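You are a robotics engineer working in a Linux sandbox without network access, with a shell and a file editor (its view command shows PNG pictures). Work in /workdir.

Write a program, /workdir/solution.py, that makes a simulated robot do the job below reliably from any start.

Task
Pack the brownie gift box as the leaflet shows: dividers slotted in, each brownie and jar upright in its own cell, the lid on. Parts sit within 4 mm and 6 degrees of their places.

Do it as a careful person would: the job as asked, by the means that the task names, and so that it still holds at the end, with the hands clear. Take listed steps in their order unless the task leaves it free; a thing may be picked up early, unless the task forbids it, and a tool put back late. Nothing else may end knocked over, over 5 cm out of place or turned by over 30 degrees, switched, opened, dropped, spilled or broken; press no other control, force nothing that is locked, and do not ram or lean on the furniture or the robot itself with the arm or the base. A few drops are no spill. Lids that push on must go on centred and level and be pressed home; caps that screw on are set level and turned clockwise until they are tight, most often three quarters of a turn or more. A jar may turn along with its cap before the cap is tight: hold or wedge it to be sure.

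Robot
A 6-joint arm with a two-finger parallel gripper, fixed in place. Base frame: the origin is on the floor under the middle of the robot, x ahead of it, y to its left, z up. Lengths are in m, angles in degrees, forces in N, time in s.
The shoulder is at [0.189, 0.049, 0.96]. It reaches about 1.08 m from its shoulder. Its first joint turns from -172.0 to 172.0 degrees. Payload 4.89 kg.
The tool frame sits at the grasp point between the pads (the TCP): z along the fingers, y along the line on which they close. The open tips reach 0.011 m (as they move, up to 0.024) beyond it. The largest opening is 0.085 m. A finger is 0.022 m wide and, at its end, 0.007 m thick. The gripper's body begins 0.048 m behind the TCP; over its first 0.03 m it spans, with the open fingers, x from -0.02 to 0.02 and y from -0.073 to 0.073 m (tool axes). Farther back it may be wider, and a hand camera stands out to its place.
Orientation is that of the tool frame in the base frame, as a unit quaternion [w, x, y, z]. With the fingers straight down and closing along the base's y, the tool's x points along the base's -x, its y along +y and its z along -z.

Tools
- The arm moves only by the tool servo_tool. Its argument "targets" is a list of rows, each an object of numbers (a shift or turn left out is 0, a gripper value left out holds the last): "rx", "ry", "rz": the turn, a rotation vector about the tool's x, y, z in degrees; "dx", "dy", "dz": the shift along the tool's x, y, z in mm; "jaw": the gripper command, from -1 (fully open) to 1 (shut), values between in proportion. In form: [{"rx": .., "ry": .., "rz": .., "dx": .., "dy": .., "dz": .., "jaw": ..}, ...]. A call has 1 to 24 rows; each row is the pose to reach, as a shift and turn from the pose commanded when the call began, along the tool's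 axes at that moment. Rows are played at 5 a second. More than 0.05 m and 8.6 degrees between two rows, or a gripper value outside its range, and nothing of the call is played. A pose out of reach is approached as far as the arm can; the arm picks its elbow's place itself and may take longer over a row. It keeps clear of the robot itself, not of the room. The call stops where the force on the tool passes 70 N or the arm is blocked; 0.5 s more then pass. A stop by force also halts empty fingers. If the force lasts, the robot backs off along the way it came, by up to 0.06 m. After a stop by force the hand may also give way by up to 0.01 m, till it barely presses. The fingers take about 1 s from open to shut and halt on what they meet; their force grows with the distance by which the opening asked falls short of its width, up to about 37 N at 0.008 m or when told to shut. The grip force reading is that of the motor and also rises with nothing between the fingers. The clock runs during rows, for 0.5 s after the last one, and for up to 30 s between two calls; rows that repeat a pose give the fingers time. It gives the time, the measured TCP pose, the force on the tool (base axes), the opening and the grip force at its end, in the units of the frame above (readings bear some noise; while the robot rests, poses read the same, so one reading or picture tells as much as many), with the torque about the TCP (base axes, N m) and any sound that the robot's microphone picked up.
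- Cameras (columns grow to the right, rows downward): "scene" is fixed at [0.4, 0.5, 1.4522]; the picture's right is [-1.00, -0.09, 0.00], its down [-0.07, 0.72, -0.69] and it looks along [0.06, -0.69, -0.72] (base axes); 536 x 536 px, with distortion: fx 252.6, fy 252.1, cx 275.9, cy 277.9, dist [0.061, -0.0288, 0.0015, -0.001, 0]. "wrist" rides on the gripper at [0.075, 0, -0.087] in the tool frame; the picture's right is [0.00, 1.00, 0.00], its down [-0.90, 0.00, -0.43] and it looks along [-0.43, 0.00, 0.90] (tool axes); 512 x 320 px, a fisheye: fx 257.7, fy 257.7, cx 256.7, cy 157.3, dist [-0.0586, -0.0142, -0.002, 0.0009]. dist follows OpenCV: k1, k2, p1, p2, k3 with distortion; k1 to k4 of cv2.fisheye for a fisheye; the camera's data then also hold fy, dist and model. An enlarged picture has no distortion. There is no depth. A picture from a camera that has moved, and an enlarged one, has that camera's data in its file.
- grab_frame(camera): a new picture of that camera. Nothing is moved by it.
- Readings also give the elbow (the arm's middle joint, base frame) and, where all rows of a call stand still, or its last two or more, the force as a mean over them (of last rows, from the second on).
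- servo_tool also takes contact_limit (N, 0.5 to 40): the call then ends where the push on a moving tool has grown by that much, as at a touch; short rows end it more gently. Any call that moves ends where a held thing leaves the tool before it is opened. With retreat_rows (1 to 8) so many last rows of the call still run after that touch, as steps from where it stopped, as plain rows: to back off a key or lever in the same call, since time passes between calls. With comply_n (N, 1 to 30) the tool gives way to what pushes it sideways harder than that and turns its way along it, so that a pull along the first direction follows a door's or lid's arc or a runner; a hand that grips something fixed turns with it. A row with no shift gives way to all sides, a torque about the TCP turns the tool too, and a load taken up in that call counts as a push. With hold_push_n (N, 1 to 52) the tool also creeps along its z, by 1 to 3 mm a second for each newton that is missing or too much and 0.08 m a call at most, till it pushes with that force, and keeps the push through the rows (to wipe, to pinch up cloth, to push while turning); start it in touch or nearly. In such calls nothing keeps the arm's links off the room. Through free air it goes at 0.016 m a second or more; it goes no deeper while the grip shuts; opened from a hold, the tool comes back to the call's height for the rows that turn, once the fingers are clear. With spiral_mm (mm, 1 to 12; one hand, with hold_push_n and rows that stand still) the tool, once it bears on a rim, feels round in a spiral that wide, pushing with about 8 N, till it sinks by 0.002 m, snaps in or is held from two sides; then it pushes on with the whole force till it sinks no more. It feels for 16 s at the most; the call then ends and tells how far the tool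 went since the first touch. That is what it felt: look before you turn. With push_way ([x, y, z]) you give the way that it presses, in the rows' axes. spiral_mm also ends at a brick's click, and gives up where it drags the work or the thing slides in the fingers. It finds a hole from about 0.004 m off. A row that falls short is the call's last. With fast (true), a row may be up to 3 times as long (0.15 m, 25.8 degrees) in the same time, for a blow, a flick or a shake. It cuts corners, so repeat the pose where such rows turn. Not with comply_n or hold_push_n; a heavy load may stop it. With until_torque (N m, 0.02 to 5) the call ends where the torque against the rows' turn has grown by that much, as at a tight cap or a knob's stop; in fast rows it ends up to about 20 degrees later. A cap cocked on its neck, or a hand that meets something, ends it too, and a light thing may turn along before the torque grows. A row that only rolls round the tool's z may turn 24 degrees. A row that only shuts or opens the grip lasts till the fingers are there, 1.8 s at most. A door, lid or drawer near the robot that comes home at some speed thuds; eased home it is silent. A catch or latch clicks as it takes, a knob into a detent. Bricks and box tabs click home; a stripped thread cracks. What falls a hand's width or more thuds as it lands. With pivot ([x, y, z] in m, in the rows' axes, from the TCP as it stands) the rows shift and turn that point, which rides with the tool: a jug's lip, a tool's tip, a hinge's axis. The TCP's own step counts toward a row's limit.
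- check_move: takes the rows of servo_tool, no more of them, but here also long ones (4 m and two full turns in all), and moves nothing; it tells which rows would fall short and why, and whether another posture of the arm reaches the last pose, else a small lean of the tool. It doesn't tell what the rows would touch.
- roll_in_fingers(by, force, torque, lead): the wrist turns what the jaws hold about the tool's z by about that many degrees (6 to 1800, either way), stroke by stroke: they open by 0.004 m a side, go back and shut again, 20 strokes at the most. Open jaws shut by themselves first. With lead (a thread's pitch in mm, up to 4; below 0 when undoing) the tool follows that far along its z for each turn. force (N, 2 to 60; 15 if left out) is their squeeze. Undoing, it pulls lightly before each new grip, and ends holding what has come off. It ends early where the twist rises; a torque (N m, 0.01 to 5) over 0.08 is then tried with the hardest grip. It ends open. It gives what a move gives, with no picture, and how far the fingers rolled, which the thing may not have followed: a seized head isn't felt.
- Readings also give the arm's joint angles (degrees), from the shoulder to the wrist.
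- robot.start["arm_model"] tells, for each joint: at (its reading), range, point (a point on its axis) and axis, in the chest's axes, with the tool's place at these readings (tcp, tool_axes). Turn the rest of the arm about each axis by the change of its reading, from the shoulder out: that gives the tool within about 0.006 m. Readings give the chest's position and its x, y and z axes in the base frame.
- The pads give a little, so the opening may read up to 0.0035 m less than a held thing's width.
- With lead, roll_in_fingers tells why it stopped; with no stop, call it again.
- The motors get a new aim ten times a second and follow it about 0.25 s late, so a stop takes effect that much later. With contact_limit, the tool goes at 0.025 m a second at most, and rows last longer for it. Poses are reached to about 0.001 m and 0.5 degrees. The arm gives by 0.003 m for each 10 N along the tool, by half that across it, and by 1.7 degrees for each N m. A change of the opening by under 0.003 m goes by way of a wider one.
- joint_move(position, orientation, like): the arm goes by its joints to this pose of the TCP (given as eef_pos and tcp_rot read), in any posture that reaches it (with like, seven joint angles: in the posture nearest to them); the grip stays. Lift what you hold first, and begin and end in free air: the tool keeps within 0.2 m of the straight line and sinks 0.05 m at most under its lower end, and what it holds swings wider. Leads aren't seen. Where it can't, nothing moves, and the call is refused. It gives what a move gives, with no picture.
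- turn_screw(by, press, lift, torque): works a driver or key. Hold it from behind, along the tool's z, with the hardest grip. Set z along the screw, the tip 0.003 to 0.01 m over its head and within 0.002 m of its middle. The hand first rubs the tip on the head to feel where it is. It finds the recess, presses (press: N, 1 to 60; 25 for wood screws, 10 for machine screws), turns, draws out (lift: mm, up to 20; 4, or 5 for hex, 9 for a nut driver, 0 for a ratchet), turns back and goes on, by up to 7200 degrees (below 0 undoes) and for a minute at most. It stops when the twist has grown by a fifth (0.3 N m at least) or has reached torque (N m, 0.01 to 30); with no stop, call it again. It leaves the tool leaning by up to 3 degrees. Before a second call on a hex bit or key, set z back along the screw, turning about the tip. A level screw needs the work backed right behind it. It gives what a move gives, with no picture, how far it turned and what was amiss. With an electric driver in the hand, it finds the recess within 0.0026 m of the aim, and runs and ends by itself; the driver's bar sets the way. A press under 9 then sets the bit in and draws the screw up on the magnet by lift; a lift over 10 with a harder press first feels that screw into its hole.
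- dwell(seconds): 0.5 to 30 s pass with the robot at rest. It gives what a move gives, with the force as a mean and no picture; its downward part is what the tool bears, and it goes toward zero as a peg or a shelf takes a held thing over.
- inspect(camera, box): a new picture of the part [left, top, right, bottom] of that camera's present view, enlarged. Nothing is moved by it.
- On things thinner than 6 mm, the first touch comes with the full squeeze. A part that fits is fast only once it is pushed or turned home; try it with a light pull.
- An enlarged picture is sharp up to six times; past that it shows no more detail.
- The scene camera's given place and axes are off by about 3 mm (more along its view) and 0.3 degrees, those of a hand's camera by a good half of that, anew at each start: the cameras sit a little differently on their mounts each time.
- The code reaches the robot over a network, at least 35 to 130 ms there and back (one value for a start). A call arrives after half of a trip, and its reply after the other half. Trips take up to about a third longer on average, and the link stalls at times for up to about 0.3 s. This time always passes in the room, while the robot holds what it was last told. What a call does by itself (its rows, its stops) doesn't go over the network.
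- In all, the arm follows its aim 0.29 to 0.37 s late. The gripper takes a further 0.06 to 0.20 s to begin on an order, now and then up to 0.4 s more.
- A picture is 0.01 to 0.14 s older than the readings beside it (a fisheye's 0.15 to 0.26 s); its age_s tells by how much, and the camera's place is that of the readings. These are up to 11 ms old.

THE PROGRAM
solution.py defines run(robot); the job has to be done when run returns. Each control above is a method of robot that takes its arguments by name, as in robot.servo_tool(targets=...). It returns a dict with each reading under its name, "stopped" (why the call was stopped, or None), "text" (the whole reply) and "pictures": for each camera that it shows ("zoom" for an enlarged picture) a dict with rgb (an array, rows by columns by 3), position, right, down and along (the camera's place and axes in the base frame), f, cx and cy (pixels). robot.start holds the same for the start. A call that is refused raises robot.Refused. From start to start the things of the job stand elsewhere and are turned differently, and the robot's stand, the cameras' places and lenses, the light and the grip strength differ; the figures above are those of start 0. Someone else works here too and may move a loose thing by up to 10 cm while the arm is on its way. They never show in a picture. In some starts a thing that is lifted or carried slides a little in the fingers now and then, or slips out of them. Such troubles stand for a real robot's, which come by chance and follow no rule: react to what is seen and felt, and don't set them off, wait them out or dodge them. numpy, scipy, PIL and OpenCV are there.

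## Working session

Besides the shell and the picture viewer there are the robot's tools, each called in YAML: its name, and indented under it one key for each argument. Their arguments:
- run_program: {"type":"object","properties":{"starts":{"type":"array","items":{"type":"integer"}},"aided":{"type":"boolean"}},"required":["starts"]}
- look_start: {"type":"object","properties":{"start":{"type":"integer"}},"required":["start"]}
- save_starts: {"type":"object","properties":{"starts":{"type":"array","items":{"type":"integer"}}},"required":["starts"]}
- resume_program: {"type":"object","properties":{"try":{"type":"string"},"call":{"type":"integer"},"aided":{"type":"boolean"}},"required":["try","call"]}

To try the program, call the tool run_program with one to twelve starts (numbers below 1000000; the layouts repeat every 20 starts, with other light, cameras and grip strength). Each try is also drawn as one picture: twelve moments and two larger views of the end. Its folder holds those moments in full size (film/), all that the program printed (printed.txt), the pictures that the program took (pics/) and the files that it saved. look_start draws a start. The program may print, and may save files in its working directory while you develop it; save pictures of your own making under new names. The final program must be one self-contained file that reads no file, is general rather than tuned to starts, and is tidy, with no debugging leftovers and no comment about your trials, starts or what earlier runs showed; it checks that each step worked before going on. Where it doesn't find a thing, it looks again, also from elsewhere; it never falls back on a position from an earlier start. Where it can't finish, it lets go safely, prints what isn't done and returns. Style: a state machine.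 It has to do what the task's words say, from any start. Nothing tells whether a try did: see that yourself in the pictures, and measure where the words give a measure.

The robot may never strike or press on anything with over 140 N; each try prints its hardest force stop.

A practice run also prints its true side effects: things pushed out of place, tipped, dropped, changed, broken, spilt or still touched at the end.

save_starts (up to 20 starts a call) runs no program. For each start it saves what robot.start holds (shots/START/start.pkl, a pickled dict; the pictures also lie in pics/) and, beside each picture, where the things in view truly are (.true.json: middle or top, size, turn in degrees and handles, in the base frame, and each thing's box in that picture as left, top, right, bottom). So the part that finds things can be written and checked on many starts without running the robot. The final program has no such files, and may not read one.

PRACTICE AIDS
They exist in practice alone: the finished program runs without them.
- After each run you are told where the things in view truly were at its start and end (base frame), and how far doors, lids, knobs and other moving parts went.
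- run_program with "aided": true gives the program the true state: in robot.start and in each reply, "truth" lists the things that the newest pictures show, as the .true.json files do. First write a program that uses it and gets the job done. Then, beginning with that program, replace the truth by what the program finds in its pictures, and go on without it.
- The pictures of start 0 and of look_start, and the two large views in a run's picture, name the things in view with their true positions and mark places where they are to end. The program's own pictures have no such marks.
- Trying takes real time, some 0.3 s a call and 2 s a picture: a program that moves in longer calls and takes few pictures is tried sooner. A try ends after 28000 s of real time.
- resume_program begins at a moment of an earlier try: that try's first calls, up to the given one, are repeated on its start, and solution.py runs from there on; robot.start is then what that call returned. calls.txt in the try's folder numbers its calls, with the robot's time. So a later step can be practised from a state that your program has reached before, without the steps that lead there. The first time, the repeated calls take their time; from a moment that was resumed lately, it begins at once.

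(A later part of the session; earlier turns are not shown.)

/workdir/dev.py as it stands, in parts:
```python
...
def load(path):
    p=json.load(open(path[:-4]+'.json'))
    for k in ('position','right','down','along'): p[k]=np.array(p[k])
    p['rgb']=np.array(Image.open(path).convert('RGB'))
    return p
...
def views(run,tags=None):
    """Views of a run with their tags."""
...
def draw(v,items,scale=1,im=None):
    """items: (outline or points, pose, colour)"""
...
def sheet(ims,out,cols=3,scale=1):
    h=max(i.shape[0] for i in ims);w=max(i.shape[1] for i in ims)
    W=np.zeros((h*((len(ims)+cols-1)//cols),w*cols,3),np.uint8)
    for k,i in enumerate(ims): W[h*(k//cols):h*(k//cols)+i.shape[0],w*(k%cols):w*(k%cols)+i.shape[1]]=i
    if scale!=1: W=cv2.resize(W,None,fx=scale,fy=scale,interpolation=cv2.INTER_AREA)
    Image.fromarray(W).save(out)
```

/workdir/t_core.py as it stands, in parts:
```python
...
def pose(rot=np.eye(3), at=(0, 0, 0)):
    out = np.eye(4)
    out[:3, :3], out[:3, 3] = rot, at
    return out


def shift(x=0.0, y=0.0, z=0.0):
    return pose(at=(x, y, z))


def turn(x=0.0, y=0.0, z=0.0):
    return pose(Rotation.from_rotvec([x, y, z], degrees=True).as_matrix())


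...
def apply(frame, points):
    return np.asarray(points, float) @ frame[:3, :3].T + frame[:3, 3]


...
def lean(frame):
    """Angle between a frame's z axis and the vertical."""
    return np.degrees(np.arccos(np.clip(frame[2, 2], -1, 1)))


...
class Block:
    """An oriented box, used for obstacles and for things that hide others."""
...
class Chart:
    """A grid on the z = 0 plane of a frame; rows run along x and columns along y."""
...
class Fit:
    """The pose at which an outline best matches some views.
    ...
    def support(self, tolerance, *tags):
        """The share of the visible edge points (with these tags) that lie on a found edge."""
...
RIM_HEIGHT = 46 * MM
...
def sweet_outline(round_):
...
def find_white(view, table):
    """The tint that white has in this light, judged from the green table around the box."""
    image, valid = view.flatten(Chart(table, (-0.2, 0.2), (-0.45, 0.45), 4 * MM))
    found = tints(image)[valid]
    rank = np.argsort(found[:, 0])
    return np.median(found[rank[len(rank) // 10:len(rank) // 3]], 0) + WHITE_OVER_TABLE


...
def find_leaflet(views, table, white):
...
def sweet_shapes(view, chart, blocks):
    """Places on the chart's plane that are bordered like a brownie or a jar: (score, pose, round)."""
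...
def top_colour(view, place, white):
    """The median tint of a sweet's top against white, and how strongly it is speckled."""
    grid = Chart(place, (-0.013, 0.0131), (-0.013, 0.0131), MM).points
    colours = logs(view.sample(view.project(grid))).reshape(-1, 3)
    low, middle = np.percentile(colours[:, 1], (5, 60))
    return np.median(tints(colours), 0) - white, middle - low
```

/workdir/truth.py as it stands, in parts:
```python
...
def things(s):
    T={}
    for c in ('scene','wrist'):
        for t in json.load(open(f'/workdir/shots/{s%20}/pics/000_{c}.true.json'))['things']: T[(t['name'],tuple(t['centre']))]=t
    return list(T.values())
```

```bash
cd /workdir; cat > t_s.py <<'E'
from t_core import *
import dev,truth,pickle,sys,time
ims=[]
for run,s in (('runs/008_start8',8),('runs/008_start1',1),('runs/008_start0',0),('runs/008_start13',13))[int(sys.argv[1]):][:2]:
    box,corr=pickle.load(open(run+'/box.pkl','rb')); table=box@shift(z=-RIM_HEIGHT)
    O=dev.views(run,['overview'])[0]; V=dev.views(run,['survey'])
    white=find_white(O,table); L=find_leaflet(V,table,white)
    blocks=[Block(L@turn(y=30)@shift(.002,0,.15),(.002,.21,.15))]
    T=[t for t in truth.things(s) if 'div' not in t['name'] and 'lid' not in t['name']]
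    for v in V[:4]:
        t0=time.time()
        ch=Chart(table@shift(z=.034),(-.22,.4),(-.48,.3),.0015)
        C=sweet_shapes(v,ch,blocks); t1=time.time()
        items=[]
        for sc,P,r in sorted(C,key=lambda c:-c[0]):
            f=Fit([v],sweet_outline(r),P,(4,4,4,8,8,6),(3,2,1.2))
            t=min(T,key=lambda t:np.hypot(*(t['centre'][:2]-f.pose[:2,3]))); c=apply(f.pose,(0,0,-t['size'][2]/2)); e=(c-t['centre'])*1000
            col,sp=top_colour(v,f.pose,white)
            print(s,v.n,'R' if r else 'S',f'{sc:.2f} top{f.support(.8,"top"):.2f} foot{f.support(.8,"foot"):.2f}',t['name'][:12] if np.hypot(*e[:2])<25 else '-',np.round(e).astype(int),f'tilt {lean(f.pose):.0f}/{t["tilt"]} hue {np.degrees(np.arctan2(col[1],col[0])):.0f} sat {np.hypot(*col):.2f} sp {sp:.2f}')
            items.append((sweet_outline(r),f.pose,(255,0,0) if f.support(.8,'top')>.7 else (0,0,255)))
        ims.append(dev.draw(v,items)); 
print(t1-t0,time.time()-t1)
dev.sheet(ims,'v/a.png',4,.8)
E
python3 t_s.py 0
```

```text
8 8 S 1.03 top0.75 foot0.64 toffee brown [-2  3  1] tilt 2/8 hue -54 sat 0.78 sp 0.05
8 8 S 1.01 top0.79 foot0.32 toffee brown [-2  1 -2] tilt 1/0 hue -54 sat 0.75 sp 0.06
8 8 S 1.00 top0.79 foot0.41 toffee brown [-4  1  2] tilt 1/6 hue -48 sat 0.64 sp 0.13
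8 8 S 0.87 top0.93 foot0.45 raspberry br [-9  2  5] tilt 3/0 hue 19 sat 0.45 sp 0.56
8 8 S 0.82 top0.86 foot0.00 pistachio br [-7  0  5] tilt 1/0 hue -100 sat 0.42 sp 0.31
8 8 S 0.78 top0.57 foot0.00 - [-72  18   5] tilt 2/0 hue -70 sat 0.19 sp 0.22
8 8 R 0.76 top0.25 foot0.44 toffee brown [-3  2  1] tilt 2/8 hue -55 sat 0.80 sp 0.07
8 8 S 0.75 top0.50 foot0.00 toffee brown [-7 13  2] tilt 1/8 hue -54 sat 0.77 sp 0.84
8 8 R 0.75 top0.33 foot0.20 toffee brown [-2 -1 -2] tilt 3/0 hue -53 sat 0.74 sp 0.07
8 8 S 0.74 top0.79 foot0.00 - [-73 -31   5] tilt 3/0 hue -70 sat 0.17 sp 0.18
8 8 R 0.73 top0.42 foot0.83 toffee brown [-12   0   2] tilt 2/6 hue -50 sat 0.69 sp 0.18
8 8 S 0.70 top0.71 foot0.09 - [-89  36   5] tilt 5/0 hue -69 sat 0.17 sp 0.26
8 8 S 0.69 top0.64 foot0.00 - [-30   0   4] tilt 1/0 hue -74 sat 0.30 sp 0.78
8 8 S 0.68 top0.79 foot0.09 - [-73  69   5] tilt 6/0 hue -68 sat 0.19 sp 0.25
8 8 R 0.67 top0.42 foot0.40 raspberry br [-9  4  4] tilt 2/0 hue 19 sat 0.44 sp 0.52
8 8 S 0.66 top0.50 foot0.18 toffee brown [-13   3  -1] tilt 2/0 hue -53 sat 0.74 sp 0.75
8 8 R 0.65 top0.46 foot0.43 toffee brown [0 5 3] tilt 2/6 hue -47 sat 0.62 sp 0.13
8 8 S 0.64 top0.64 foot0.09 - [-43  -2   4] tilt 3/0 hue -59 sat 0.20 sp 0.10
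8 8 R 0.63 top0.50 foot0.18 - [-35   1   4] tilt 1/0 hue -62 sat 0.22 sp 0.13
8 8 S 0.62 top0.32 foot0.05 - [-24   8  -2] tilt 1/0 hue -43 sat 0.32 sp 0.65
8 8 S 0.62 top0.32 foot0.27 toffee brown [9 2 2] tilt 2/6 hue -45 sat 0.56 sp 0.15
8 8 S 0.61 top0.56 foot0.20 toffee brown [-2 14 -1] tilt 0/0 hue -53 sat 0.71 sp 0.68
8 8 R 0.61 top0.46 foot0.33 toffee brown [-8 13  1] tilt 2/8 hue -55 sat 0.78 sp 0.85
8 8 R 0.61 top0.33 foot0.30 toffee brown [-1 12 -1] tilt 3/0 hue -54 sat 0.76 sp 0.66
8 8 R 0.60 top0.29 foot0.30 - [-55  87  -2] tilt 1/0 hue -139 sat 0.15 sp 0.44
8 8 R 0.59 top0.54 foot0.10 toffee brown [-14   1  -2] tilt 3/0 hue -53 sat 0.72 sp 0.75
8 8 R 0.59 top0.58 foot0.55 pistachio br [-8 -1  4] tilt 0/0 hue -100 sat 0.42 sp 0.30
8 8 R 0.58 top0.33 foot0.20 - [-22  14   4] tilt 2/0 hue 16 sat 0.42 sp 1.01
8 8 S 0.58 top0.90 foot0.45 - [ 6 68 -1] tilt 2/0 hue -76 sat 0.08 sp 0.52
8 8 S 0.56 top0.29 foot0.18 - [-23  16   5] tilt 1/0 hue 15 sat 0.41 sp 0.89
8 8 S 0.56 top0.39 foot0.18 - [-17  73  -1] tilt 3/0 hue -69 sat 0.43 sp 0.44
8 8 R 0.54 top0.46 foot0.20 - [-147  213    4] tilt 1/0 hue -73 sat 0.64 sp 0.29
8 8 S 0.54 top0.30 foot0.18 - [ 1 87 -2] tilt 1/0 hue -71 sat 0.09 sp 1.08
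8 8 S 0.54 top0.61 foot0.45 pistachio br [6 0 4] tilt 2/0 hue -102 sat 0.41 sp 0.26
8 8 S 0.53 top0.36 foot0.32 raspberry br [-20  -4   4] tilt 1/0 hue 18 sat 0.45 sp 1.14
8 8 S 0.53 top0.39 foot0.55 - [-59  93  -1] tilt 1/0 hue -139 sat 0.14 sp 0.47
8 8 R 0.52 top0.50 foot0.00 - [-72  58   4] tilt 1/0 hue -68 sat 0.19 sp 0.28
8 8 S 0.52 top0.32 foot0.14 - [-15  24  -2] tilt 1/0 hue -43 sat 0.25 sp 0.55
8 8 S 0.52 top0.39 foot0.27 - [ 68 -12   4] tilt 0/0 hue -74 sat 0.09 sp 1.15
8 8 S 0.51 top0.43 foot0.14 toffee brown [7 9 1] tilt 1/8 hue -54 sat 0.75 sp 0.58
8 8 R 0.51 top0.55 foot0.40 - [-1 79 -2] tilt 1/0 hue -76 sat 0.08 sp 1.02
8 8 R 0.50 top0.54 foot0.00 - [ 26 180   2] tilt 0/6 hue 114 sat 0.03 sp 0.75
8 8 S 0.50 top0.32 foot0.27 - [-36  18   4] tilt 1/0 hue -44 sat 0.20 sp 0.25
8 8 R 0.50 top0.50 foot0.00 - [-87  45   4] tilt 2/0 hue -69 sat 0.17 sp 0.25
8 8 S 0.50 top0.21 foot0.18 - [  5 -40   2] tilt 1/6 hue -139 sat 0.14 sp 0.38
8 8 R 0.50 top0.38 foot0.30 - [-19  84  -1] tilt 1/0 hue -69 sat 0.52 sp 0.47
8 8 R 0.49 top0.33 foot0.40 - [-15  73  -2] tilt 2/0 hue -67 sat 0.38 sp 0.54
8 8 S 0.48 top0.43 foot0.18 - [ 24 -19   2] tilt 0/6 hue 105 sat 0.03 sp 0.68
8 8 R 0.48 top0.29 foot0.00 - [-72  10   4] tilt 1/0 hue -70 sat 0.19 sp 0.23
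8 8 S 0.48 top0.40 foot0.29 - [-65 -16   4] tilt 2/0 hue -137 sat 0.15 sp 0.06
8 8 R 0.47 top0.50 foot0.00 - [-71 -23   4] tilt 1/0 hue -70 sat 0.17 sp 0.18
8 8 R 0.47 top0.54 foot0.00 - [-88  27   4] tilt 2/0 hue -67 sat 0.17 sp 0.38
8 8 R 0.47 top0.42 foot0.00 - [-20  19  -2] tilt 2/0 hue -42 sat 0.25 sp 0.19
8 8 R 0.46 top0.29 foot0.10 - [-128  243    5] tilt 1/0 hue -74 sat 0.64 sp 0.26
8 8 R 0.46 top0.46 foot0.00 - [-72  28   4] tilt 2/0 hue -70 sat 0.19 sp 0.26
8 8 R 0.45 top0.38 foot0.30 - [-39  87  -2] tilt 1/0 hue -136 sat 0.15 sp 0.70
8 8 R 0.45 top0.50 foot0.12 - [ 26 166   2] tilt 1/6 hue 113 sat 0.03 sp 0.74
8 8 R 0.45 top0.46 foot0.00 - [-72  78   4] tilt 2/0 hue -67 sat 0.18 sp 0.39
8 8 R 0.45 top0.46 foot0.20 raspberry br [-23  -3   4] tilt 1/0 hue 18 sat 0.44 sp 1.15
8 9 S 1.02 top0.82 foot0.36 toffee brown [-1  0 -1] tilt 3/0 hue -52 sat 0.70 sp 0.06
8 9 S 1.01 top0.71 foot0.55 toffee brown [-2 -3  2] tilt 1/6 hue -51 sat 0.68 sp 0.05
8 9 S 1.00 top0.79 foot0.55 toffee brown [-2 -1 -2] tilt 5/0 hue -54 sat 0.78 sp 0.07
8 9 S 0.99 top0.75 foot0.45 toffee brown [-2  0  1] tilt 2/8 hue -42 sat 0.50 sp 0.08
8 9 R 0.94 top0.79 foot0.75 toffee sauce [-3  0 -3] tilt 1/11 hue -76 sat 0.90 sp 0.15
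8 9 S 0.89 top0.75 foot0.27 - [ 8 67 -2] tilt 2/0 hue -76 sat 0.08 sp 0.61
8 9 S 0.88 top0.93 foot0.41 pistachio br [-5  4  5] tilt 3/0 hue -99 sat 0.46 sp 0.33
8 9 R 0.80 top0.33 foot0.50 toffee brown [ 0  1 -2] tilt 2/0 hue -52 sat 0.73 sp 0.08
8 9 R 0.77 top0.52 foot0.10 toffee sauce [-4 -2 -4] tilt 1/19 hue -74 sat 0.96 sp 0.03
8 9 R 0.76 top0.38 foot0.22 toffee brown [ 0  0 -2] tilt 2/0 hue -52 sat 0.69 sp 0.06
8 9 R 0.75 top0.25 foot0.33 toffee brown [-1 -3  2] tilt 0/6 hue -51 sat 0.69 sp 0.05
8 9 S 0.75 top0.46 foot0.00 - [-26  -2  -2] tilt 1/0 hue -18 sat 0.26 sp 0.24
8 9 S 0.75 top0.61 foot0.32 toffee brown [ -2 -15   2] tilt 3/6 hue -49 sat 0.61 sp 1.05
8 9 S 0.74 top0.36 foot0.18 pistachio br [-17   7   4] tilt 0/0 hue -99 sat 0.46 sp 1.57
8 9 S 0.73 top0.83 foot0.10 pistachio br [-6 -6  4] tilt 2/0 hue -100 sat 0.43 sp 0.35
8 9 R 0.73 top0.54 foot0.71 toffee brown [-8 -3  2] tilt 3/8 hue -44 sat 0.53 sp 0.12
8 9 S 0.73 top0.39 foot0.09 - [-12  63  -2] tilt 2/0 hue -65 sat 0.25 sp 0.66
8 9 R 0.69 top0.29 foot0.33 toffee brown [-12  -6  -2] tilt 1/0 hue -55 sat 0.79 sp 0.94
8 9 R 0.67 top0.54 foot0.50 pistachio br [-6  5  4] tilt 2/0 hue -99 sat 0.47 sp 0.35
8 9 S 0.67 top0.31 foot0.00 - [-29  17   2] tilt 1/6 hue -71 sat 0.58 sp 0.45
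8 9 S 0.67 top0.39 foot0.09 toffee sauce [-5  5 -3] tilt 1/11 hue -77 sat 0.90 sp 0.19
8 9 S 0.66 top0.54 foot0.09 toffee brown [-14  -2  -2] tilt 1/0 hue -46 sat 0.55 sp 0.80
8 9 S 0.66 top0.43 foot0.14 toffee brown [-11   7  -2] tilt 2/0 hue -48 sat 0.60 sp 0.71
8 9 R 0.65 top0.54 foot0.20 pistachio br [-8 -4  4] tilt 2/0 hue -100 sat 0.43 sp 0.35
8 9 R 0.65 top0.58 foot0.00 - [-13  66  -2] tilt 2/0 hue -66 sat 0.26 sp 0.69
8 9 S 0.64 top0.39 foot0.09 toffee brown [ -8 -10   1] tilt 0/8 hue -43 sat 0.51 sp 0.92
8 9 R 0.64 top0.42 foot0.50 - [ 7 69 -2] tilt 2/0 hue -76 sat 0.08 sp 0.61
8 9 S 0.64 top0.36 foot0.14 - [-72 -34   4] tilt 1/0 hue -70 sat 0.17 sp 0.23
8 9 S 0.63 top0.36 foot0.18 toffee brown [-13  -8  -1] tilt 2/0 hue -54 sat 0.76 sp 0.96
8 9 R 0.63 top0.58 foot0.00 - [-27  -2  -2] tilt 1/0 hue -41 sat 0.25 sp 0.63
8 9 R 0.63 top0.33 foot0.00 - [-36  22   1] tilt 1/6 hue -71 sat 0.56 sp 0.58
8 9 R 0.61 top0.42 foot0.33 toffee brown [-14  -4   3] tilt 1/6 hue -52 sat 0.71 sp 0.58
8 9 R 0.61 top0.50 foot0.11 pistachio br [-19   8   4] tilt 1/0 hue -99 sat 0.45 sp 1.60
8 9 S 0.60 top0.39 foot0.27 toffee brown [10  0  3] tilt 3/6 hue -49 sat 0.61 sp 0.11
8 9 S 0.59 top0.54 foot0.09 - [-24  12  -5] tilt 1/19 hue -58 sat 0.36 sp 0.73
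8 9 S 0.59 top0.32 foot0.41 - [  5 -44   2] tilt 2/6 hue -141 sat 0.12 sp 1.58
8 9 S 0.59 top0.29 foot0.05 toffee sauce [-6  0 -5] tilt 0/19 hue -74 sat 0.96 sp 0.11
8 9 S 0.59 top0.46 foot0.27 raspberry br [-14   0  -2] tilt 2/0 hue 17 sat 0.46 sp 1.06
8 9 S 0.58 top0.46 foot0.27 - [ 5 79 -1] tilt 1/0 hue -77 sat 0.08 sp 1.30
8 9 S 0.58 top0.32 foot0.00 - [-28  -4  -1] tilt 1/0 hue -41 sat 0.25 sp 0.51
8 9 S 0.58 top0.32 foot0.09 toffee brown [-14  -4   2] tilt 1/6 hue -53 sat 0.70 sp 0.67
8 9 R 0.57 top0.38 foot0.20 toffee brown [-13   2  -1] tilt 2/0 hue -46 sat 0.54 sp 0.78
8 9 R 0.57 top0.33 foot0.10 toffee brown [-6 -9 -2] tilt 1/0 hue -51 sat 0.67 sp 0.79
8 9 R 0.57 top0.54 foot0.40 raspberry br [-5  0 -2] tilt 2/0 hue 18 sat 0.47 sp 0.53
8 9 R 0.57 top0.50 foot0.20 toffee brown [-10  10  -2] tilt 4/0 hue -48 sat 0.62 sp 0.72
8 9 S 0.57 top0.32 foot0.26 - [-86  41   4] tilt 1/0 hue -69 sat 0.18 sp 0.22
8 9 R 0.56 top0.33 foot0.20 - [-39  -3  -1] tilt 1/0 hue -29 sat 0.19 sp 0.30
8 9 R 0.56 top0.46 foot0.67 toffee brown [ 4 -7  2] tilt 2/8 hue -41 sat 0.46 sp 0.99
8 9 S 0.56 top0.32 foot0.00 - [-27  11  -2] tilt 3/0 hue -41 sat 0.24 sp 0.66
8 9 S 0.56 top0.50 foot0.00 toffee brown [ 0 16 -2] tilt 3/0 hue -46 sat 0.42 sp 0.47
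8 9 S 0.55 top0.43 foot0.36 - [-31  -8   4] tilt 2/0 hue -75 sat 0.22 sp 0.67
8 9 R 0.55 top0.29 foot0.10 toffee brown [ -1 -16   3] tilt 1/6 hue -48 sat 0.57 sp 1.07
8 9 R 0.55 top0.29 foot0.18 - [-66 -28   4] tilt 2/0 hue -71 sat 0.17 sp 0.12
8 9 R 0.55 top0.62 foot0.00 - [-23  18   1] tilt 1/6 hue -70 sat 0.57 sp 0.32
8 9 R 0.54 top0.42 foot0.00 - [-26   0  -2] tilt 2/0 hue -15 sat 0.28 sp 0.32
8 9 R 0.54 top0.42 foot0.00 - [-16  54  -1] tilt 1/0 hue -70 sat 0.54 sp 0.34
8 9 R 0.52 top0.42 foot0.00 - [-23  11  -4] tilt 1/19 hue -61 sat 0.44 sp 0.74
8 9 R 0.50 top0.33 foot0.09 - [ -3 -37  -2] tilt 0/0 hue -137 sat 0.16 sp 0.15
8 9 R 0.50 top0.62 foot0.00 - [-25  13  -2] tilt 2/0 hue -41 sat 0.23 sp 0.63
8 9 R 0.49 top0.58 foot0.60 toffee brown [11  1  2] tilt 0/6 hue -48 sat 0.56 sp 0.12
8 10 S 1.01 top0.68 foot0.00 toffee brown [-2  2 -2] tilt 1/0 hue -47 sat 0.67 sp 0.25
8 10 S 0.98 top0.75 foot0.33 - [ 8 67 -1] tilt 2/0 hue -77 sat 0.07 sp 0.74
8 10 S 0.96 top0.54 foot0.55 blondie [-3  3  1] tilt 2/6 hue -66 sat 0.19 sp 0.91
8 10 R 0.94 top0.58 foot0.33 toffee sauce [-2 -1 -4] tilt 1/19 hue -75 sat 1.05 sp 0.03
8 10 S 0.93 top0.89 foot0.73 raspberry br [-3 -3  4] tilt 2/0 hue 19 sat 0.40 sp 0.59
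8 10 S 0.90 top0.71 foot0.00 toffee brown [-3 -2 -1] tilt 1/0 hue 138 sat 0.04 sp 0.20
8 10 S 0.90 top0.79 foot0.55 raspberry br [ 0  0 -3] tilt 3/0 hue 18 sat 0.39 sp 0.57
8 10 R 0.77 top0.46 foot0.00 toffee brown [ 0  0 -2] tilt 0/0 hue 144 sat 0.03 sp 0.21
8 10 S 0.73 top0.46 foot0.55 toffee sauce [-4 -2 -5] tilt 3/19 hue -75 sat 1.05 sp 0.11
8 10 R 0.68 top0.42 foot0.00 toffee brown [ 0  6 -2] tilt 0/0 hue -46 sat 0.64 sp 0.27
8 10 R 0.67 top0.42 foot0.50 raspberry br [-4 -3  5] tilt 3/0 hue 19 sat 0.40 sp 0.58
8 10 R 0.66 top0.58 foot0.00 toffee brown [ 6 -6 -1] tilt 1/0 hue -48 sat 0.71 sp 0.21
8 10 R 0.66 top0.46 foot0.71 - [ 9 69 -2] tilt 3/0 hue -77 sat 0.07 sp 0.71
8 10 S 0.66 top0.54 foot0.45 - [ 6 80 -2] tilt 3/0 hue -77 sat 0.07 sp 1.61
8 10 S 0.65 top0.82 foot0.09 raspberry br [-14 -12   4] tilt 1/0 hue 18 sat 0.39 sp 1.25
8 10 R 0.65 top0.46 foot0.00 toffee brown [-7 -4 -1] tilt 1/0 hue -48 sat 0.70 sp 0.21
8 10 R 0.65 top0.42 foot0.38 raspberry br [-1 -1 -2] tilt 2/0 hue 18 sat 0.39 sp 0.57
8 10 R 0.65 top0.58 foot0.50 blondie [-2  2  2] tilt 0/6 hue -66 sat 0.19 sp 0.89
8 10 S 0.62 top0.54 foot0.27 blondie [-9 12  1] tilt 1/6 hue -65 sat 0.20 sp 0.76
8 10 R 0.61 top0.46 foot0.00 raspberry br [-13   0  -2] tilt 1/0 hue 17 sat 0.38 sp 1.09
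8 10 S 0.59 top0.29 foot0.00 raspberry br [-14  -1  -2] tilt 1/0 hue 17 sat 0.38 sp 1.14
8 10 S 0.58 top0.64 foot0.27 raspberry br [12 -1 -2] tilt 2/0 hue 18 sat 0.39 sp 0.54
8 10 S 0.57 top0.46 foot0.00 - [ 6 55 -2] tilt 0/0 hue -73 sat 0.07 sp 1.04
8 10 S 0.57 top0.46 foot0.27 - [-34  68  -2] tilt 1/0 hue -142 sat 0.12 sp 0.58
8 10 R 0.57 top0.58 foot0.10 raspberry br [-17 -13   4] tilt 1/0 hue 18 sat 0.38 sp 1.30
8 10 S 0.55 top0.25 foot0.00 toffee brown [-8 -8 -2] tilt 0/0 hue -48 sat 0.70 sp 0.21
8 10 S 0.55 top0.39 foot0.32 - [20 70 -2] tilt 2/0 hue -78 sat 0.07 sp 0.74
8 10 S 0.54 top0.61 foot0.45 - [ 8 41 -1] tilt 2/0 hue -73 sat 0.07 sp 0.98
8 10 R 0.53 top0.38 foot0.12 blondie [-13  21   1] tilt 0/6 hue -67 sat 0.31 sp 0.46
8 10 S 0.53 top0.61 foot0.00 toffee brown [ 8 -8 -1] tilt 1/0 hue -48 sat 0.70 sp 0.23
8 10 R 0.53 top0.46 foot0.00 toffee brown [ -3 -12  -1] tilt 0/0 hue 136 sat 0.02 sp 1.58
8 10 R 0.52 top0.38 foot0.44 - [ 7 86 -2] tilt 1/0 hue -77 sat 0.07 sp 1.52
8 10 S 0.52 top0.43 foot0.00 - [-14  23   1] tilt 1/6 hue -68 sat 0.26 sp 0.47
8 10 R 0.52 top0.46 foot0.62 blondie [-11  -7   1] tilt 1/6 hue -68 sat 0.17 sp 0.74
8 10 S 0.52 top0.46 foot0.00 toffee brown [ 7 10 -2] tilt 1/0 hue -44 sat 0.58 sp 0.32
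8 10 S 0.51 top0.39 foot0.09 - [29 20  2] tilt 1/6 hue -122 sat 0.17 sp 0.29
8 10 R 0.51 top0.29 foot0.00 - [ 4 53 -2] tilt 1/0 hue -69 sat 0.08 sp 1.15
8 10 S 0.50 top0.36 foot0.45 - [ 4 92 -1] tilt 2/0 hue -73 sat 0.07 sp 1.00
8 10 R 0.49 top0.42 foot0.11 - [ 50 -27  -1] tilt 2/0 hue -61 sat 0.05 sp 0.20
8 10 S 0.49 top0.32 foot0.18 blondie [ 3 20  1] tilt 0/6 hue -65 sat 0.20 sp 0.72
8 10 R 0.48 top0.33 foot0.33 - [63 16 -1] tilt 2/0 hue -65 sat 0.05 sp 0.60
8 10 S 0.47 top0.36 foot0.45 toffee brown [-1 15 -2] tilt 1/0 hue 6 sat 0.00 sp 0.37
8 10 S 0.47 top0.39 foot0.18 - [-32  93  -1] tilt 1/0 hue 36 sat 0.01 sp 0.88
8 10 S 0.47 top0.25 foot0.00 toffee brown [-10  10  -2] tilt 0/0 hue -44 sat 0.58 sp 0.34
8 10 R 0.46 top0.65 foot0.33 pistachio br [3 3 4] tilt 1/0 hue -97 sat 0.48 sp 0.35
8 10 R 0.46 top0.29 foot0.00 blondie [ 3 23  1] tilt 1/6 hue -65 sat 0.21 sp 0.61
8 10 R 0.46 top0.46 foot0.33 - [63 54 -1] tilt 2/0 hue -72 sat 0.04 sp 0.53
8 10 R 0.46 top0.42 foot0.11 - [16 39 -2] tilt 1/0 hue -141 sat 0.14 sp 0.05
8 10 S 0.46 top0.35 foot0.00 pistachio br [12  9  4] tilt 1/0 hue -98 sat 0.47 sp 0.46
8 10 S 0.46 top0.43 foot0.14 raspberry br [ -8 -11  -2] tilt 1/0 hue 17 sat 0.39 sp 1.23
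8 10 R 0.45 top0.46 foot0.88 - [19 70 -2] tilt 2/0 hue -77 sat 0.07 sp 0.73
8 10 S 0.45 top0.21 foot0.18 - [-4 60 -2] tilt 1/0 hue -77 sat 0.07 sp 0.82
8 11 S 0.91 top0.86 foot0.55 raspberry br [-4  3  4] tilt 4/0 hue 18 sat 0.42 sp 0.59
8 11 S 0.82 top0.83 foot0.59 raspberry br [-1  2 -2] tilt 2/0 hue 18 sat 0.47 sp 0.63
8 11 S 0.76 top0.82 foot0.36 - [ 8 70 -2] tilt 2/0 hue -77 sat 0.07 sp 0.60
8 11 S 0.74 top0.57 foot0.73 pistachio br [-1  0  4] tilt 2/0 hue -101 sat 0.36 sp 0.40
8 11 S 0.68 top0.39 foot0.55 - [ 6 83 -2] tilt 1/0 hue -75 sat 0.07 sp 1.11
8 11 R 0.65 top0.42 foot0.50 raspberry br [-4  3  4] tilt 2/0 hue 18 sat 0.42 sp 0.59
8 11 S 0.64 top0.61 foot0.18 raspberry br [-13  12   4] tilt 1/0 hue 17 sat 0.42 sp 1.10
8 11 R 0.62 top0.42 foot0.78 raspberry br [ 0  2 -2] tilt 2/0 hue 18 sat 0.47 sp 0.64
8 11 S 0.61 top0.36 foot0.00 raspberry br [-4 19 -2] tilt 2/0 hue 17 sat 0.45 sp 0.97
8 11 S 0.58 top0.44 foot0.45 raspberry br [11  1 -1] tilt 1/0 hue 18 sat 0.47 sp 0.61
8 11 R 0.58 top0.50 foot0.11 raspberry br [-1 17 -2] tilt 1/0 hue 17 sat 0.45 sp 0.95
< truncated lines 183-190 >
...  4] tilt 0/0 hue -73 sat 0.06 sp 0.69
8 11 S 0.50 top0.50 foot0.36 - [-1 41 -2] tilt 1/0 hue -76 sat 0.06 sp 1.45
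8 11 R 0.50 top0.39 foot0.20 raspberry br [-14   5  -1] tilt 0/0 hue 17 sat 0.46 sp 0.99
8 11 S 0.48 top0.39 foot0.18 raspberry br [-10   8  -2] tilt 1/0 hue 17 sat 0.46 sp 0.90
8 11 R 0.47 top0.42 foot0.00 raspberry br [-13  16   4] tilt 1/0 hue 16 sat 0.42 sp 1.17
8 11 S 0.47 top0.43 foot0.00 - [-74 -20   4] tilt 1/0 hue -83 sat 0.10 sp 0.81
8 11 R 0.46 top0.33 foot0.20 - [ 67 -49   4] tilt 1/0 hue -67 sat 0.04 sp 1.04
8 11 R 0.46 top0.38 foot0.22 - [15 54 -2] tilt 2/0 hue -138 sat 0.15 sp 0.06
8 11 R 0.45 top0.50 foot0.00 - [-11  24  -2] tilt 2/0 hue -13 sat 0.23 sp 0.65
8 11 R 0.45 top0.29 foot0.10 - [15 38 -2] tilt 2/0 hue -137 sat 0.15 sp 1.22
8 11 R 0.45 top0.33 foot0.11 - [-15 -55   5] tilt 1/0 hue -103 sat 0.01 sp 0.07
8 11 S 0.45 top0.36 foot0.82 - [10 57 -2] tilt 0/0 hue -77 sat 0.07 sp 0.65
8 11 R 0.45 top0.38 foot0.33 - [-65  86  -2] tilt 1/0 hue -136 sat 0.16 sp 0.43
1 8 S 1.02 top0.71 foot0.73 toffee brown [ 2 -2  4] tilt 2/0 hue -45 sat 0.56 sp 0.05
1 8 S 0.99 top1.00 foot0.00 toffee brown [-1  0 -2] tilt 2/0 hue -54 sat 0.79 sp 0.07
1 8 R 0.94 top0.75 foot0.89 toffee sauce [-2  0 -2] tilt 4/13 hue -76 sat 0.82 sp 0.05
1 8 S 0.91 top0.64 foot0.36 pistachio br [-1  2 -1] tilt 3/14 hue -100 sat 0.34 sp 0.33
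1 8 S 0.90 top0.71 foot0.27 blondie [-5 -3  4] tilt 2/0 hue -75 sat 0.08 sp 0.47
1 8 R 0.77 top0.25 foot0.30 toffee brown [ 1 -1 -2] tilt 1/0 hue -54 sat 0.77 sp 0.08
1 8 R 0.77 top0.29 foot0.57 toffee brown [ 0 -1  4] tilt 1/0 hue -45 sat 0.56 sp 0.06
1 8 S 0.74 top0.36 foot0.27 toffee sauce [-3  2 -3] tilt 3/13 hue -77 sat 0.82 sp 0.06
1 8 S 0.72 top0.54 foot0.00 - [-64 -69   4] tilt 4/0 hue -68 sat 0.18 sp 0.22
1 8 S 0.69 top0.43 foot0.18 - [-62 -20   4] tilt 1/0 hue -65 sat 0.18 sp 0.27
1 8 S 0.69 top0.29 foot0.18 toffee brown [-2 12 -2] tilt 1/0 hue -54 sat 0.77 sp 0.79
1 8 S 0.68 top0.64 foot0.00 - [ -64 -117    4] tilt 4/0 hue -68 sat 0.15 sp 0.19
1 8 S 0.68 top0.18 foot0.09 toffee brown [-15   2  -2] tilt 0/0 hue -51 sat 0.68 sp 0.82
1 8 S 0.67 top0.43 foot0.09 - [-23 -11   4] tilt 1/0 hue -66 sat 0.20 sp 0.81
1 8 R 0.66 top0.58 foot0.00 toffee brown [-1 11 -2] tilt 1/0 hue -55 sat 0.80 sp 0.78
1 8 S 0.66 top0.36 foot0.41 pistachio br [-13   8  -1] tilt 2/14 hue -100 sat 0.34 sp 1.41
1 8 S 0.66 top0.64 foot0.09 - [ 52 122  -1] tilt 3/0 hue -66 sat 0.15 sp 0.25
1 8 R 0.60 top0.50 foot0.30 toffee brown [-11   1  -2] tilt 2/0 hue -54 sat 0.75 sp 0.76
1 8 R 0.60 top0.42 foot0.00 toffee brown [ -6 -12   4] tilt 1/0 hue -43 sat 0.52 sp 1.05
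1 8 R 0.59 top0.54 foot0.56 pistachio br [-2  1 -2] tilt 1/14 hue -100 sat 0.34 sp 0.33
1 8 R 0.59 top0.46 foot0.00 - [-23 -12   4] tilt 2/0 hue -67 sat 0.26 sp 0.68
1 8 R 0.59 top0.50 foot0.00 - [-62 -27   4] tilt 1/0 hue -65 sat 0.19 sp 0.26
1 8 S 0.59 top0.36 foot0.00 toffee brown [-10  -9   4] tilt 1/0 hue -44 sat 0.55 sp 1.05
1 8 S 0.56 top0.57 foot0.36 pistachio br [ 1 14 -1] tilt 2/14 hue -100 sat 0.35 sp 0.95
1 8 R 0.55 top0.29 foot0.10 blondie [-9  3  4] tilt 2/0 hue -75 sat 0.08 sp 0.69
1 8 S 0.55 top0.32 foot0.20 - [-100  165    4] tilt 1/0 hue -76 sat 0.60 sp 0.20
1 8 S 0.54 top0.43 foot0.32 - [39 38 -3] tilt 2/13 hue -134 sat 0.15 sp 0.38
1 8 S 0.54 top0.32 foot0.23 - [-12  24  -2] tilt 2/0 hue -45 sat 0.28 sp 0.81
1 8 S 0.54 top0.46 foot0.45 - [-36 -14   4] tilt 2/0 hue -70 sat 0.57 sp 0.30
1 8 R 0.54 top0.33 foot0.11 - [82 85  4] tilt 1/0 hue -52 sat 0.39 sp 0.69
1 8 R 0.53 top0.33 foot0.40 - [60 86  4] tilt 3/0 hue -66 sat 0.46 sp 0.44
1 8 R 0.53 top0.42 foot0.20 pistachio br [-15   6  -1] tilt 1/14 hue -100 sat 0.34 sp 1.46
1 8 R 0.53 top0.29 foot0.40 toffee brown [-18  17  -2] tilt 2/0 hue -45 sat 0.29 sp 0.35
1 8 R 0.53 top0.33 foot0.20 - [150 115   4] tilt 1/0 hue -57 sat 0.45 sp 0.62
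1 8 R 0.52 top0.38 foot0.00 - [-130  129    4] tilt 2/0 hue -69 sat 0.60 sp 0.34
1 8 R 0.52 top0.33 foot0.22 - [148  80   4] tilt 2/0 hue -54 sat 0.40 sp 0.66
1 8 R 0.51 top0.39 foot0.00 - [-55 -43  -2] tilt 1/0 hue -68 sat 0.56 sp 0.26
1 8 R 0.51 top0.50 foot0.00 - [-62  -9   4] tilt 2/0 hue -64 sat 0.18 sp 0.39
1 8 S 0.51 top0.36 foot0.18 - [-23  11  -1] tilt 1/0 hue -46 sat 0.31 sp 0.84
1 8 R 0.51 top0.40 foot0.20 - [-104  163    4] tilt 1/0 hue -75 sat 0.59 sp 0.36
1 8 S 0.51 top0.35 foot0.00 - [-57 -42  -2] tilt 2/0 hue -68 sat 0.57 sp 0.28
1 8 S 0.51 top0.61 foot0.18 - [-108  129    4] tilt 1/0 hue -73 sat 0.55 sp 0.32
1 8 R 0.50 top0.42 foot0.00 - [-136   93    4] tilt 1/0 hue -58 sat 0.41 sp 0.59
1 8 R 0.50 top0.29 foot0.22 pistachio br [-5 13 -1] tilt 1/14 hue -100 sat 0.34 sp 0.58
1 8 R 0.50 top0.42 foot0.00 - [ 53 130  -2] tilt 1/0 hue -66 sat 0.15 sp 0.24
1 8 R 0.50 top0.25 foot0.00 toffee brown [  5 -14   4] tilt 0/0 hue -43 sat 0.50 sp 0.87
1 8 R 0.49 top0.29 foot0.40 - [149  64   4] tilt 2/0 hue -64 sat 0.49 sp 0.22
1 8 R 0.49 top0.40 foot0.00 - [-44 -50  -2] tilt 3/0 hue -70 sat 0.12 sp 0.63
1 8 R 0.49 top0.29 foot0.30 - [80 70  4] tilt 3/0 hue -61 sat 0.46 sp 0.23
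1 8 R 0.49 top0.29 foot0.00 - [ 65 -17   4] tilt 1/0 hue 78 sat 0.01 sp 0.65
1 8 R 0.49 top0.29 foot0.00 - [123  81   4] tilt 2/0 hue -53 sat 0.40 sp 0.67
1 8 S 0.48 top0.46 foot0.36 pistachio br [18 -4 -1] tilt 2/14 hue -98 sat 0.21 sp 0.35
1 8 R 0.48 top0.38 foot0.00 - [128 118   4] tilt 0/0 hue -61 sat 0.52 sp 0.59
1 8 S 0.47 top0.14 foot0.00 toffee brown [  7 -13   4] tilt 0/0 hue -43 sat 0.50 sp 0.62
1 8 S 0.47 top0.39 foot0.23 pistachio br [-11  20  -2] tilt 1/14 hue -101 sat 0.34 sp 1.40
1 8 S 0.47 top0.21 foot0.41 - [-36  15  -2] tilt 1/0 hue -65 sat 0.03 sp 1.53
1 8 S 0.47 top0.57 foot0.41 - [71 -9  5] tilt 5/0 hue 55 sat 0.01 sp 0.58
1 8 S 0.46 top0.29 foot0.27 - [-133   92    4] tilt 1/0 hue -59 sat 0.41 sp 0.55
1 8 S 0.46 top0.21 foot0.14 - [-129  130    4] tilt 2/0 hue -70 sat 0.63 sp 0.32
1 8 S 0.46 top0.29 foot0.13 - [-46  57  -1] tilt 0/14 hue 98 sat 0.02 sp 0.53
1 9 S 1.02 top0.79 foot0.57 toffee brown [ 1 -1 -2] tilt 3/0 hue -51 sat 0.70 sp 0.07
1 9 S 0.99 top0.64 foot0.18 toffee brown [0 1 4] tilt 1/0 hue -49 sat 0.71 sp 0.09
1 9 R 0.98 top0.62 foot0.38 toffee sauce [-3  2 -3] tilt 2/13 hue -80 sat 0.76 sp 0.25
1 9 R 0.97 top0.62 foot0.67 toffee sauce [ 1 -2 -6] tilt 5/0 hue -75 sat 0.92 sp 0.13
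1 9 S 0.96 top0.96 foot0.18 raspberry br [ 1 -1 -2] tilt 1/0 hue 15 sat 0.46 sp 0.51
1 9 R 0.81 top0.46 foot0.50 toffee brown [ 2  0 -2] tilt 1/0 hue -50 sat 0.68 sp 0.08
1 9 S 0.78 top0.43 foot0.09 toffee brown [-10  -3  -2] tilt 2/0 hue -43 sat 0.50 sp 0.80
1 9 S 0.77 top0.68 foot0.59 pistachio br [ 0  0 -2] tilt 2/14 hue -99 sat 0.46 sp 0.30
1 9 S 0.75 top0.29 foot0.18 toffee sauce [-1 -1 -6] tilt 1/0 hue -75 sat 0.91 sp 0.13
1 9 S 0.72 top0.68 foot0.09 - [ 79 -20  -2] tilt 1/0 hue -60 sat 0.24 sp 0.70
1 9 S 0.71 top0.64 foot0.00 raspberry br [-15   0  -2] tilt 3/0 hue 15 sat 0.45 sp 1.25
1 9 S 0.70 top0.62 foot0.64 pistachio br [-2  0 -1] tilt 3/0 hue -99 sat 0.46 sp 0.29
1 9 R 0.70 top0.29 foot0.50 toffee brown [0 1 4] tilt 0/0 hue -49 sat 0.71 sp 0.08
1 9 S 0.70 top0.43 foot0.55 toffee sauce [-1 -3 -3] tilt 1/13 hue -80 sat 0.74 sp 0.26
1 9 S 0.69 top0.36 foot0.09 pistachio br [ -4 -11  -1] tilt 1/14 hue -99 sat 0.43 sp 1.30
1 9 R 0.69 top0.38 foot0.44 pistachio br [-1  0 -1] tilt 2/14 hue -99 sat 0.47 sp 0.33
1 9 S 0.67 top0.46 foot0.00 - [-27   8   4] tilt 1/0 hue -56 sat 0.41 sp 0.75
1 9 S 0.66 top0.36 foot0.27 - [-44   8  -1] tilt 2/14 hue -134 sat 0.13 sp 0.53
1 9 S 0.64 top0.85 foot0.45 toffee brown [-4  3  4] tilt 2/0 hue -53 sat 0.78 sp 0.08
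1 9 R 0.64 top0.46 foot0.33 toffee brown [  0 -11  -1] tilt 1/0 hue -50 sat 0.68 sp 0.81
1 9 R 0.63 top0.46 foot0.30 raspberry br [ 0  0 -2] tilt 1/0 hue 15 sat 0.46 sp 0.50
1 9 R 0.60 top0.42 foot0.00 toffee brown [-5 12  4] tilt 0/0 hue -47 sat 0.67 sp 0.40
1 9 S 0.59 top0.29 foot0.18 toffee brown [ 6 -8  4] tilt 1/0 hue -49 sat 0.71 sp 0.09
1 9 S 0.59 top0.54 foot0.00 toffee brown [-7 13  4] tilt 0/0 hue -47 sat 0.61 sp 0.43
1 9 S 0.58 top0.36 foot0.18 pistachio br [-13   5  -1] tilt 2/14 hue -99 sat 0.46 sp 1.29
1 9 R 0.58 top0.38 foot0.10 toffee brown [-13   0  -2] tilt 1/0 hue -40 sat 0.43 sp 0.84
1 9 R 0.57 top0.42 foot0.00 toffee sauce [-13   3  -6] tilt 1/0 hue -74 sat 0.71 sp 0.51
1 9 R 0.57 top0.42 foot0.80 toffee brown [  5 -11   4] tilt 1/0 hue -49 sat 0.70 sp 0.11
1 9 S 0.55 top0.32 foot0.23 - [ -65 -122    4] tilt 3/0 hue -69 sat 0.16 sp 0.24
1 9 S 0.55 top0.29 foot0.14 pistachio br [-15   7  -2] tilt 1/0 hue -99 sat 0.42 sp 1.27
1 9 R 0.55 top0.48 foot0.50 pistachio br [-1  0 -2] tilt 2/0 hue -99 sat 0.46 sp 0.29
1 9 R 0.55 top0.17 foot0.00 pistachio br [ -9 -16  -1] tilt 0/14 hue -83 sat 0.35 sp 1.12
1 9 S 0.55 top0.43 foot0.18 toffee brown [ 1 10 -2] tilt 1/0 hue -50 sat 0.65 sp 0.12
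1 9 R 0.55 top0.32 foot0.50 toffee brown [-8  4  4] tilt 2/0 hue -55 sat 0.86 sp 0.08
1 9 R 0.54 top0.38 foot0.10 pistachio br [-12   8  -2] tilt 1/0 hue -99 sat 0.44 sp 1.31
1 9 R 0.54 top0.33 foot0.00 raspberry br [-15   2  -2] tilt 1/0 hue 15 sat 0.45 sp 1.22
1 9 R 0.54 top0.33 foot0.00 - [ 74 -21  -2] tilt 1/0 hue -66 sat 0.58 sp 0.37
1 9 S 0.54 top0.50 foot0.32 pistachio br [ 4 14 -1] tilt 2/14 hue -99 sat 0.46 sp 0.55
1 9 S 0.54 top0.82 foot0.18 - [-38 -68  -2] tilt 2/0 hue -72 sat 0.10 sp 0.47
1 9 R 0.54 top0.38 foot0.29 toffee sauce [ -4 -11  -3] tilt 1/13 hue -80 sat 0.68 sp 0.63
1 9 R 0.53 top0.38 foot0.50 toffee brown [-11   0   4] tilt 2/0 hue -48 sat 0.69 sp 0.10
1 9 R 0.53 top0.29 foot0.00 toffee brown [-22   4   4] tilt 0/0 hue -50 sat 0.59 sp 1.07
1 9 R 0.52 top0.21 foot0.00 toffee brown [-24  -6  -2] tilt 0/0 hue -42 sat 0.26 sp 1.01
1 9 R 0.52 top0.46 foot0.10 pistachio br [ -9 -10  -2] tilt 1/0 hue -99 sat 0.46 sp 1.48
1 9 S 0.52 top0.36 foot0.14 pistachio br [-10 -10  -2] tilt 3/0 hue -99 sat 0.46 sp 1.47
1 9 S 0.52 top0.55 foot0.22 - [ 53 129  -1] tilt 3/0 hue -67 sat 0.15 sp 0.32
1 9 R 0.52 top0.33 foot0.00 - [-26  -8  -3] tilt 1/0 hue -46 sat 0.24 sp 0.41
1 9 S 0.51 top0.71 foot0.09 pistachio br [-21  -4  -1] tilt 1/0 hue -92 sat 0.40 sp 1.24
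1 9 S 0.50 top0.29 foot0.23 toffee brown [ -1 -13  -2] tilt 2/0 hue -49 sat 0.66 sp 0.81
1 9 R 0.50 top0.42 foot0.00 toffee brown [10  7  4] tilt 0/0 hue -49 sat 0.71 sp 0.14
1 9 S 0.50 top0.32 foot0.27 - [-30  32  -1] tilt 1/14 hue 60 sat 0.00 sp 0.92
1 9 S 0.50 top0.29 foot0.00 toffee brown [-12  -2   4] tilt 1/0 hue -47 sat 0.68 sp 0.10
1 9 R 0.49 top0.39 foot0.10 - [  0 109   4] tilt 2/0 hue -75 sat 0.05 sp 1.08
1 9 R 0.49 top0.33 foot0.20 - [-29  33  -1] tilt 2/14 hue -79 sat 0.02 sp 0.91
1 9 S 0.49 top0.32 foot0.00 toffee sauce [-12   3  -6] tilt 2/0 hue -75 sat 0.78 sp 0.51
1 9 R 0.49 top0.58 foot0.10 - [ -62 -122    4] tilt 2/0 hue -69 sat 0.16 sp 0.22
1 9 S 0.49 top0.50 foot0.36 - [36 -1 -3] tilt 1/13 hue -134 sat 0.12 sp 0.10
1 9 R 0.48 top0.33 foot0.33 pistachio br [-13   3  -1] tilt 2/14 hue -99 sat 0.46 sp 1.29
1 9 R 0.46 top0.46 foot0.33 pistachio br [ 2 14 -1] tilt 1/14 hue -99 sat 0.46 sp 0.54
1 9 R 0.45 top0.46 foot0.25 - [42 13 -4] tilt 1/13 hue -135 sat 0.13 sp 0.55
1 10 S 0.98 top0.96 foot0.55 toffee brown [-1  3  4] tilt 2/0 hue -54 sat 0.83 sp 0.09
1 10 S 0.98 top1.00 foot0.09 toffee brown [ 1  0 -4] tilt 3/0 hue -12 sat 0.04 sp 0.21
1 10 S 0.93 top0.75 foot0.73 raspberry br [-5  1  4] tilt 2/0 hue 15 sat 0.52 sp 0.55
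1 10 S 0.92 top0.93 foot0.55 pistachio br [ 1  1 -3] tilt 3/0 hue -99 sat 0.35 sp 0.35
1 10 S 0.88 top1.00 foot0.00 raspberry br [ 1  1 -2] tilt 2/0 hue 11 sat 0.46 sp 0.63
1 10 R 0.79 top0.54 foot0.25 toffee brown [ 1 -1 -1] tilt 1/0 hue -5 sat 0.03 sp 0.20
1 10 S 0.78 top0.39 foot0.09 toffee brown [ 0 15  4] tilt 1/0 hue -50 sat 0.70 sp 0.74
1 10 R 0.74 top0.42 foot0.25 toffee brown [-4  6  4] tilt 2/0 hue -55 sat 0.86 sp 0.09
1 10 S 0.72 top0.43 foot0.00 raspberry br [-17   5   4] tilt 2/0 hue 14 sat 0.50 sp 1.22
1 10 R 0.67 top0.42 foot0.50 raspberry br [-3  4  4] tilt 3/0 hue 15 sat 0.51 sp 0.58
1 10 S 0.65 top0.46 foot0.09 - [ 0 31  3] tilt 1/0 hue -55 sat 0.21 sp 0.91
1 10 S 0.64 top0.61 foot0.27 - [-40 -66  -2] tilt 2/0 hue -64 sat 0.17 sp 0.62
1 10 R 0.64 top0.38 foot0.29 pistachio br [-1  2 -2] tilt 1/0 hue -99 sat 0.35 sp 0.35
1 10 R 0.62 top0.38 foot0.00 toffee brown [ 1 16  4] tilt 1/0 hue -48 sat 0.64 sp 0.77
1 10 R 0.60 top0.46 foot0.00 toffee brown [  0 -13  -2] tilt 0/0 hue 14 sat 0.03 sp 1.65
1 10 R 0.59 top0.33 foot0.00 raspberry br [-19   3   4] tilt 0/0 hue 14 sat 0.50 sp 1.27
1 10 R 0.58 top0.46 foot0.00 raspberry br [ 0 -4 -2] tilt 1/0 hue 10 sat 0.47 sp 0.66
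1 10 R 0.56 top0.42 foot0.33 toffee brown [-3 -6  4] tilt 1/0 hue -54 sat 0.82 sp 0.08
1 10 S 0.54 top0.25 foot0.00 pistachio br [ -9 -11  -2] tilt 1/0 hue -99 sat 0.36 sp 1.46
1 10 S 0.53 top0.39 foot0.00 toffee brown [ -2 -12  -2] tilt 0/0 hue 11 sat 0.03 sp 1.63
1 10 R 0.53 top0.25 foot0.00 - [ 0 38  4] tilt 1/0 hue -119 sat 0.18 sp 0.98
1 10 S 0.52 top0.25 foot0.36 toffee brown [ 0 -9  4] tilt 0/0 hue -52 sat 0.75 sp 0.08
1 10 R 0.52 top0.25 foot0.10 - [ 5 65  4] tilt 1/0 hue -69 sat 0.04 sp 0.19
1 10 R 0.51 top0.38 foot0.20 pistachio br [-7 -9 -2] tilt 2/0 hue -99 sat 0.36 sp 1.45
1 10 R 0.50 top0.25 foot0.30 - [ 11 104   5] tilt 0/0 hue -72 sat 0.05 sp 1.04
1 10 S 0.49 top0.36 foot0.00 raspberry br [ -1 -23  -2] tilt 0/0 hue -19 sat 0.17 sp 0.52
1 10 R 0.49 top0.25 foot0.22 - [106 -20  -2] tilt 1/0 hue -73 sat 0.04 sp 1.02
1 10 R 0.49 top0.46 foot0.75 - [-44 -60  -2] tilt 1/0 hue -65 sat 0.16 sp 0.83
1 10 R 0.49 top0.50 foot0.50 toffee brown [7 2 4] tilt 2/0 hue -54 sat 0.83 sp 0.09
1 10 R 0.49 top0.33 foot0.11 - [49 77 -2] tilt 0/0 hue -71 sat 0.04 sp 0.97
1 10 S 0.48 top0.29 foot0.23 raspberry br [-5 14  4] tilt 1/0 hue 14 sat 0.50 sp 0.96
1 10 R 0.48 top0.25 foot0.00 raspberry br [ 4  8 -2] tilt 0/0 hue 11 sat 0.43 sp 0.56
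1 10 R 0.47 top0.46 foot0.40 toffee brown [ 0 11 -2] tilt 1/0 hue -26 sat 0.08 sp 0.25
1 10 S 0.46 top0.25 foot0.00 pistachio br [-11   5  -2] tilt 1/0 hue -99 sat 0.34 sp 0.96
1 10 S 0.46 top0.43 foot0.18 raspberry br [ -4 -20   4] tilt 2/0 hue -121 sat 0.13 sp 0.53
1 10 R 0.46 top0.60 foot0.29 toffee sauce [ 5  0 -6] tilt 1/0 hue -75 sat 1.07 sp 0.05
1 11 S 0.93 top0.50 foot0.82 blondie [-1 -3  4] tilt 1/0 hue -75 sat 0.06 sp 0.65
1 11 R 0.61 top0.54 foot0.50 blondie [-1 -1  4] tilt 1/0 hue -74 sat 0.06 sp 0.73
1 11 S 0.59 top0.46 foot0.00 - [ 1 34 -2] tilt 0/0 hue -64 sat 0.03 sp 1.50
1 11 R 0.58 top0.38 foot0.10 - [169 153   4] tilt 1/0 hue -74 sat 0.74 sp 0.73
1 11 R 0.53 top0.42 foot0.11 - [ 1 32 -2] tilt 2/0 hue -46 sat 0.22 sp 1.40
1 11 R 0.48 top0.21 foot0.29 - [55 25 -1] tilt 2/14 hue -133 sat 0.16 sp 0.39
1 11 R 0.47 top0.25 foot0.38 - [-3 67 -2] tilt 2/0 hue -134 sat 0.16 sp 0.39
1 11 R 0.46 top0.42 foot0.22 - [-139   45    4] tilt 2/0 hue -126 sat 0.14 sp 0.83
1 11 R 0.46 top0.62 foot0.56 toffee brown [ 0 19 -2] tilt 2/0 hue -45 sat 0.34 sp 0.95
1 11 R 0.45 top0.46 foot0.43 blondie [-11  -7   4] tilt 1/0 hue -74 sat 0.07 sp 0.95
1.9530744552612305 0.15456581115722656
```

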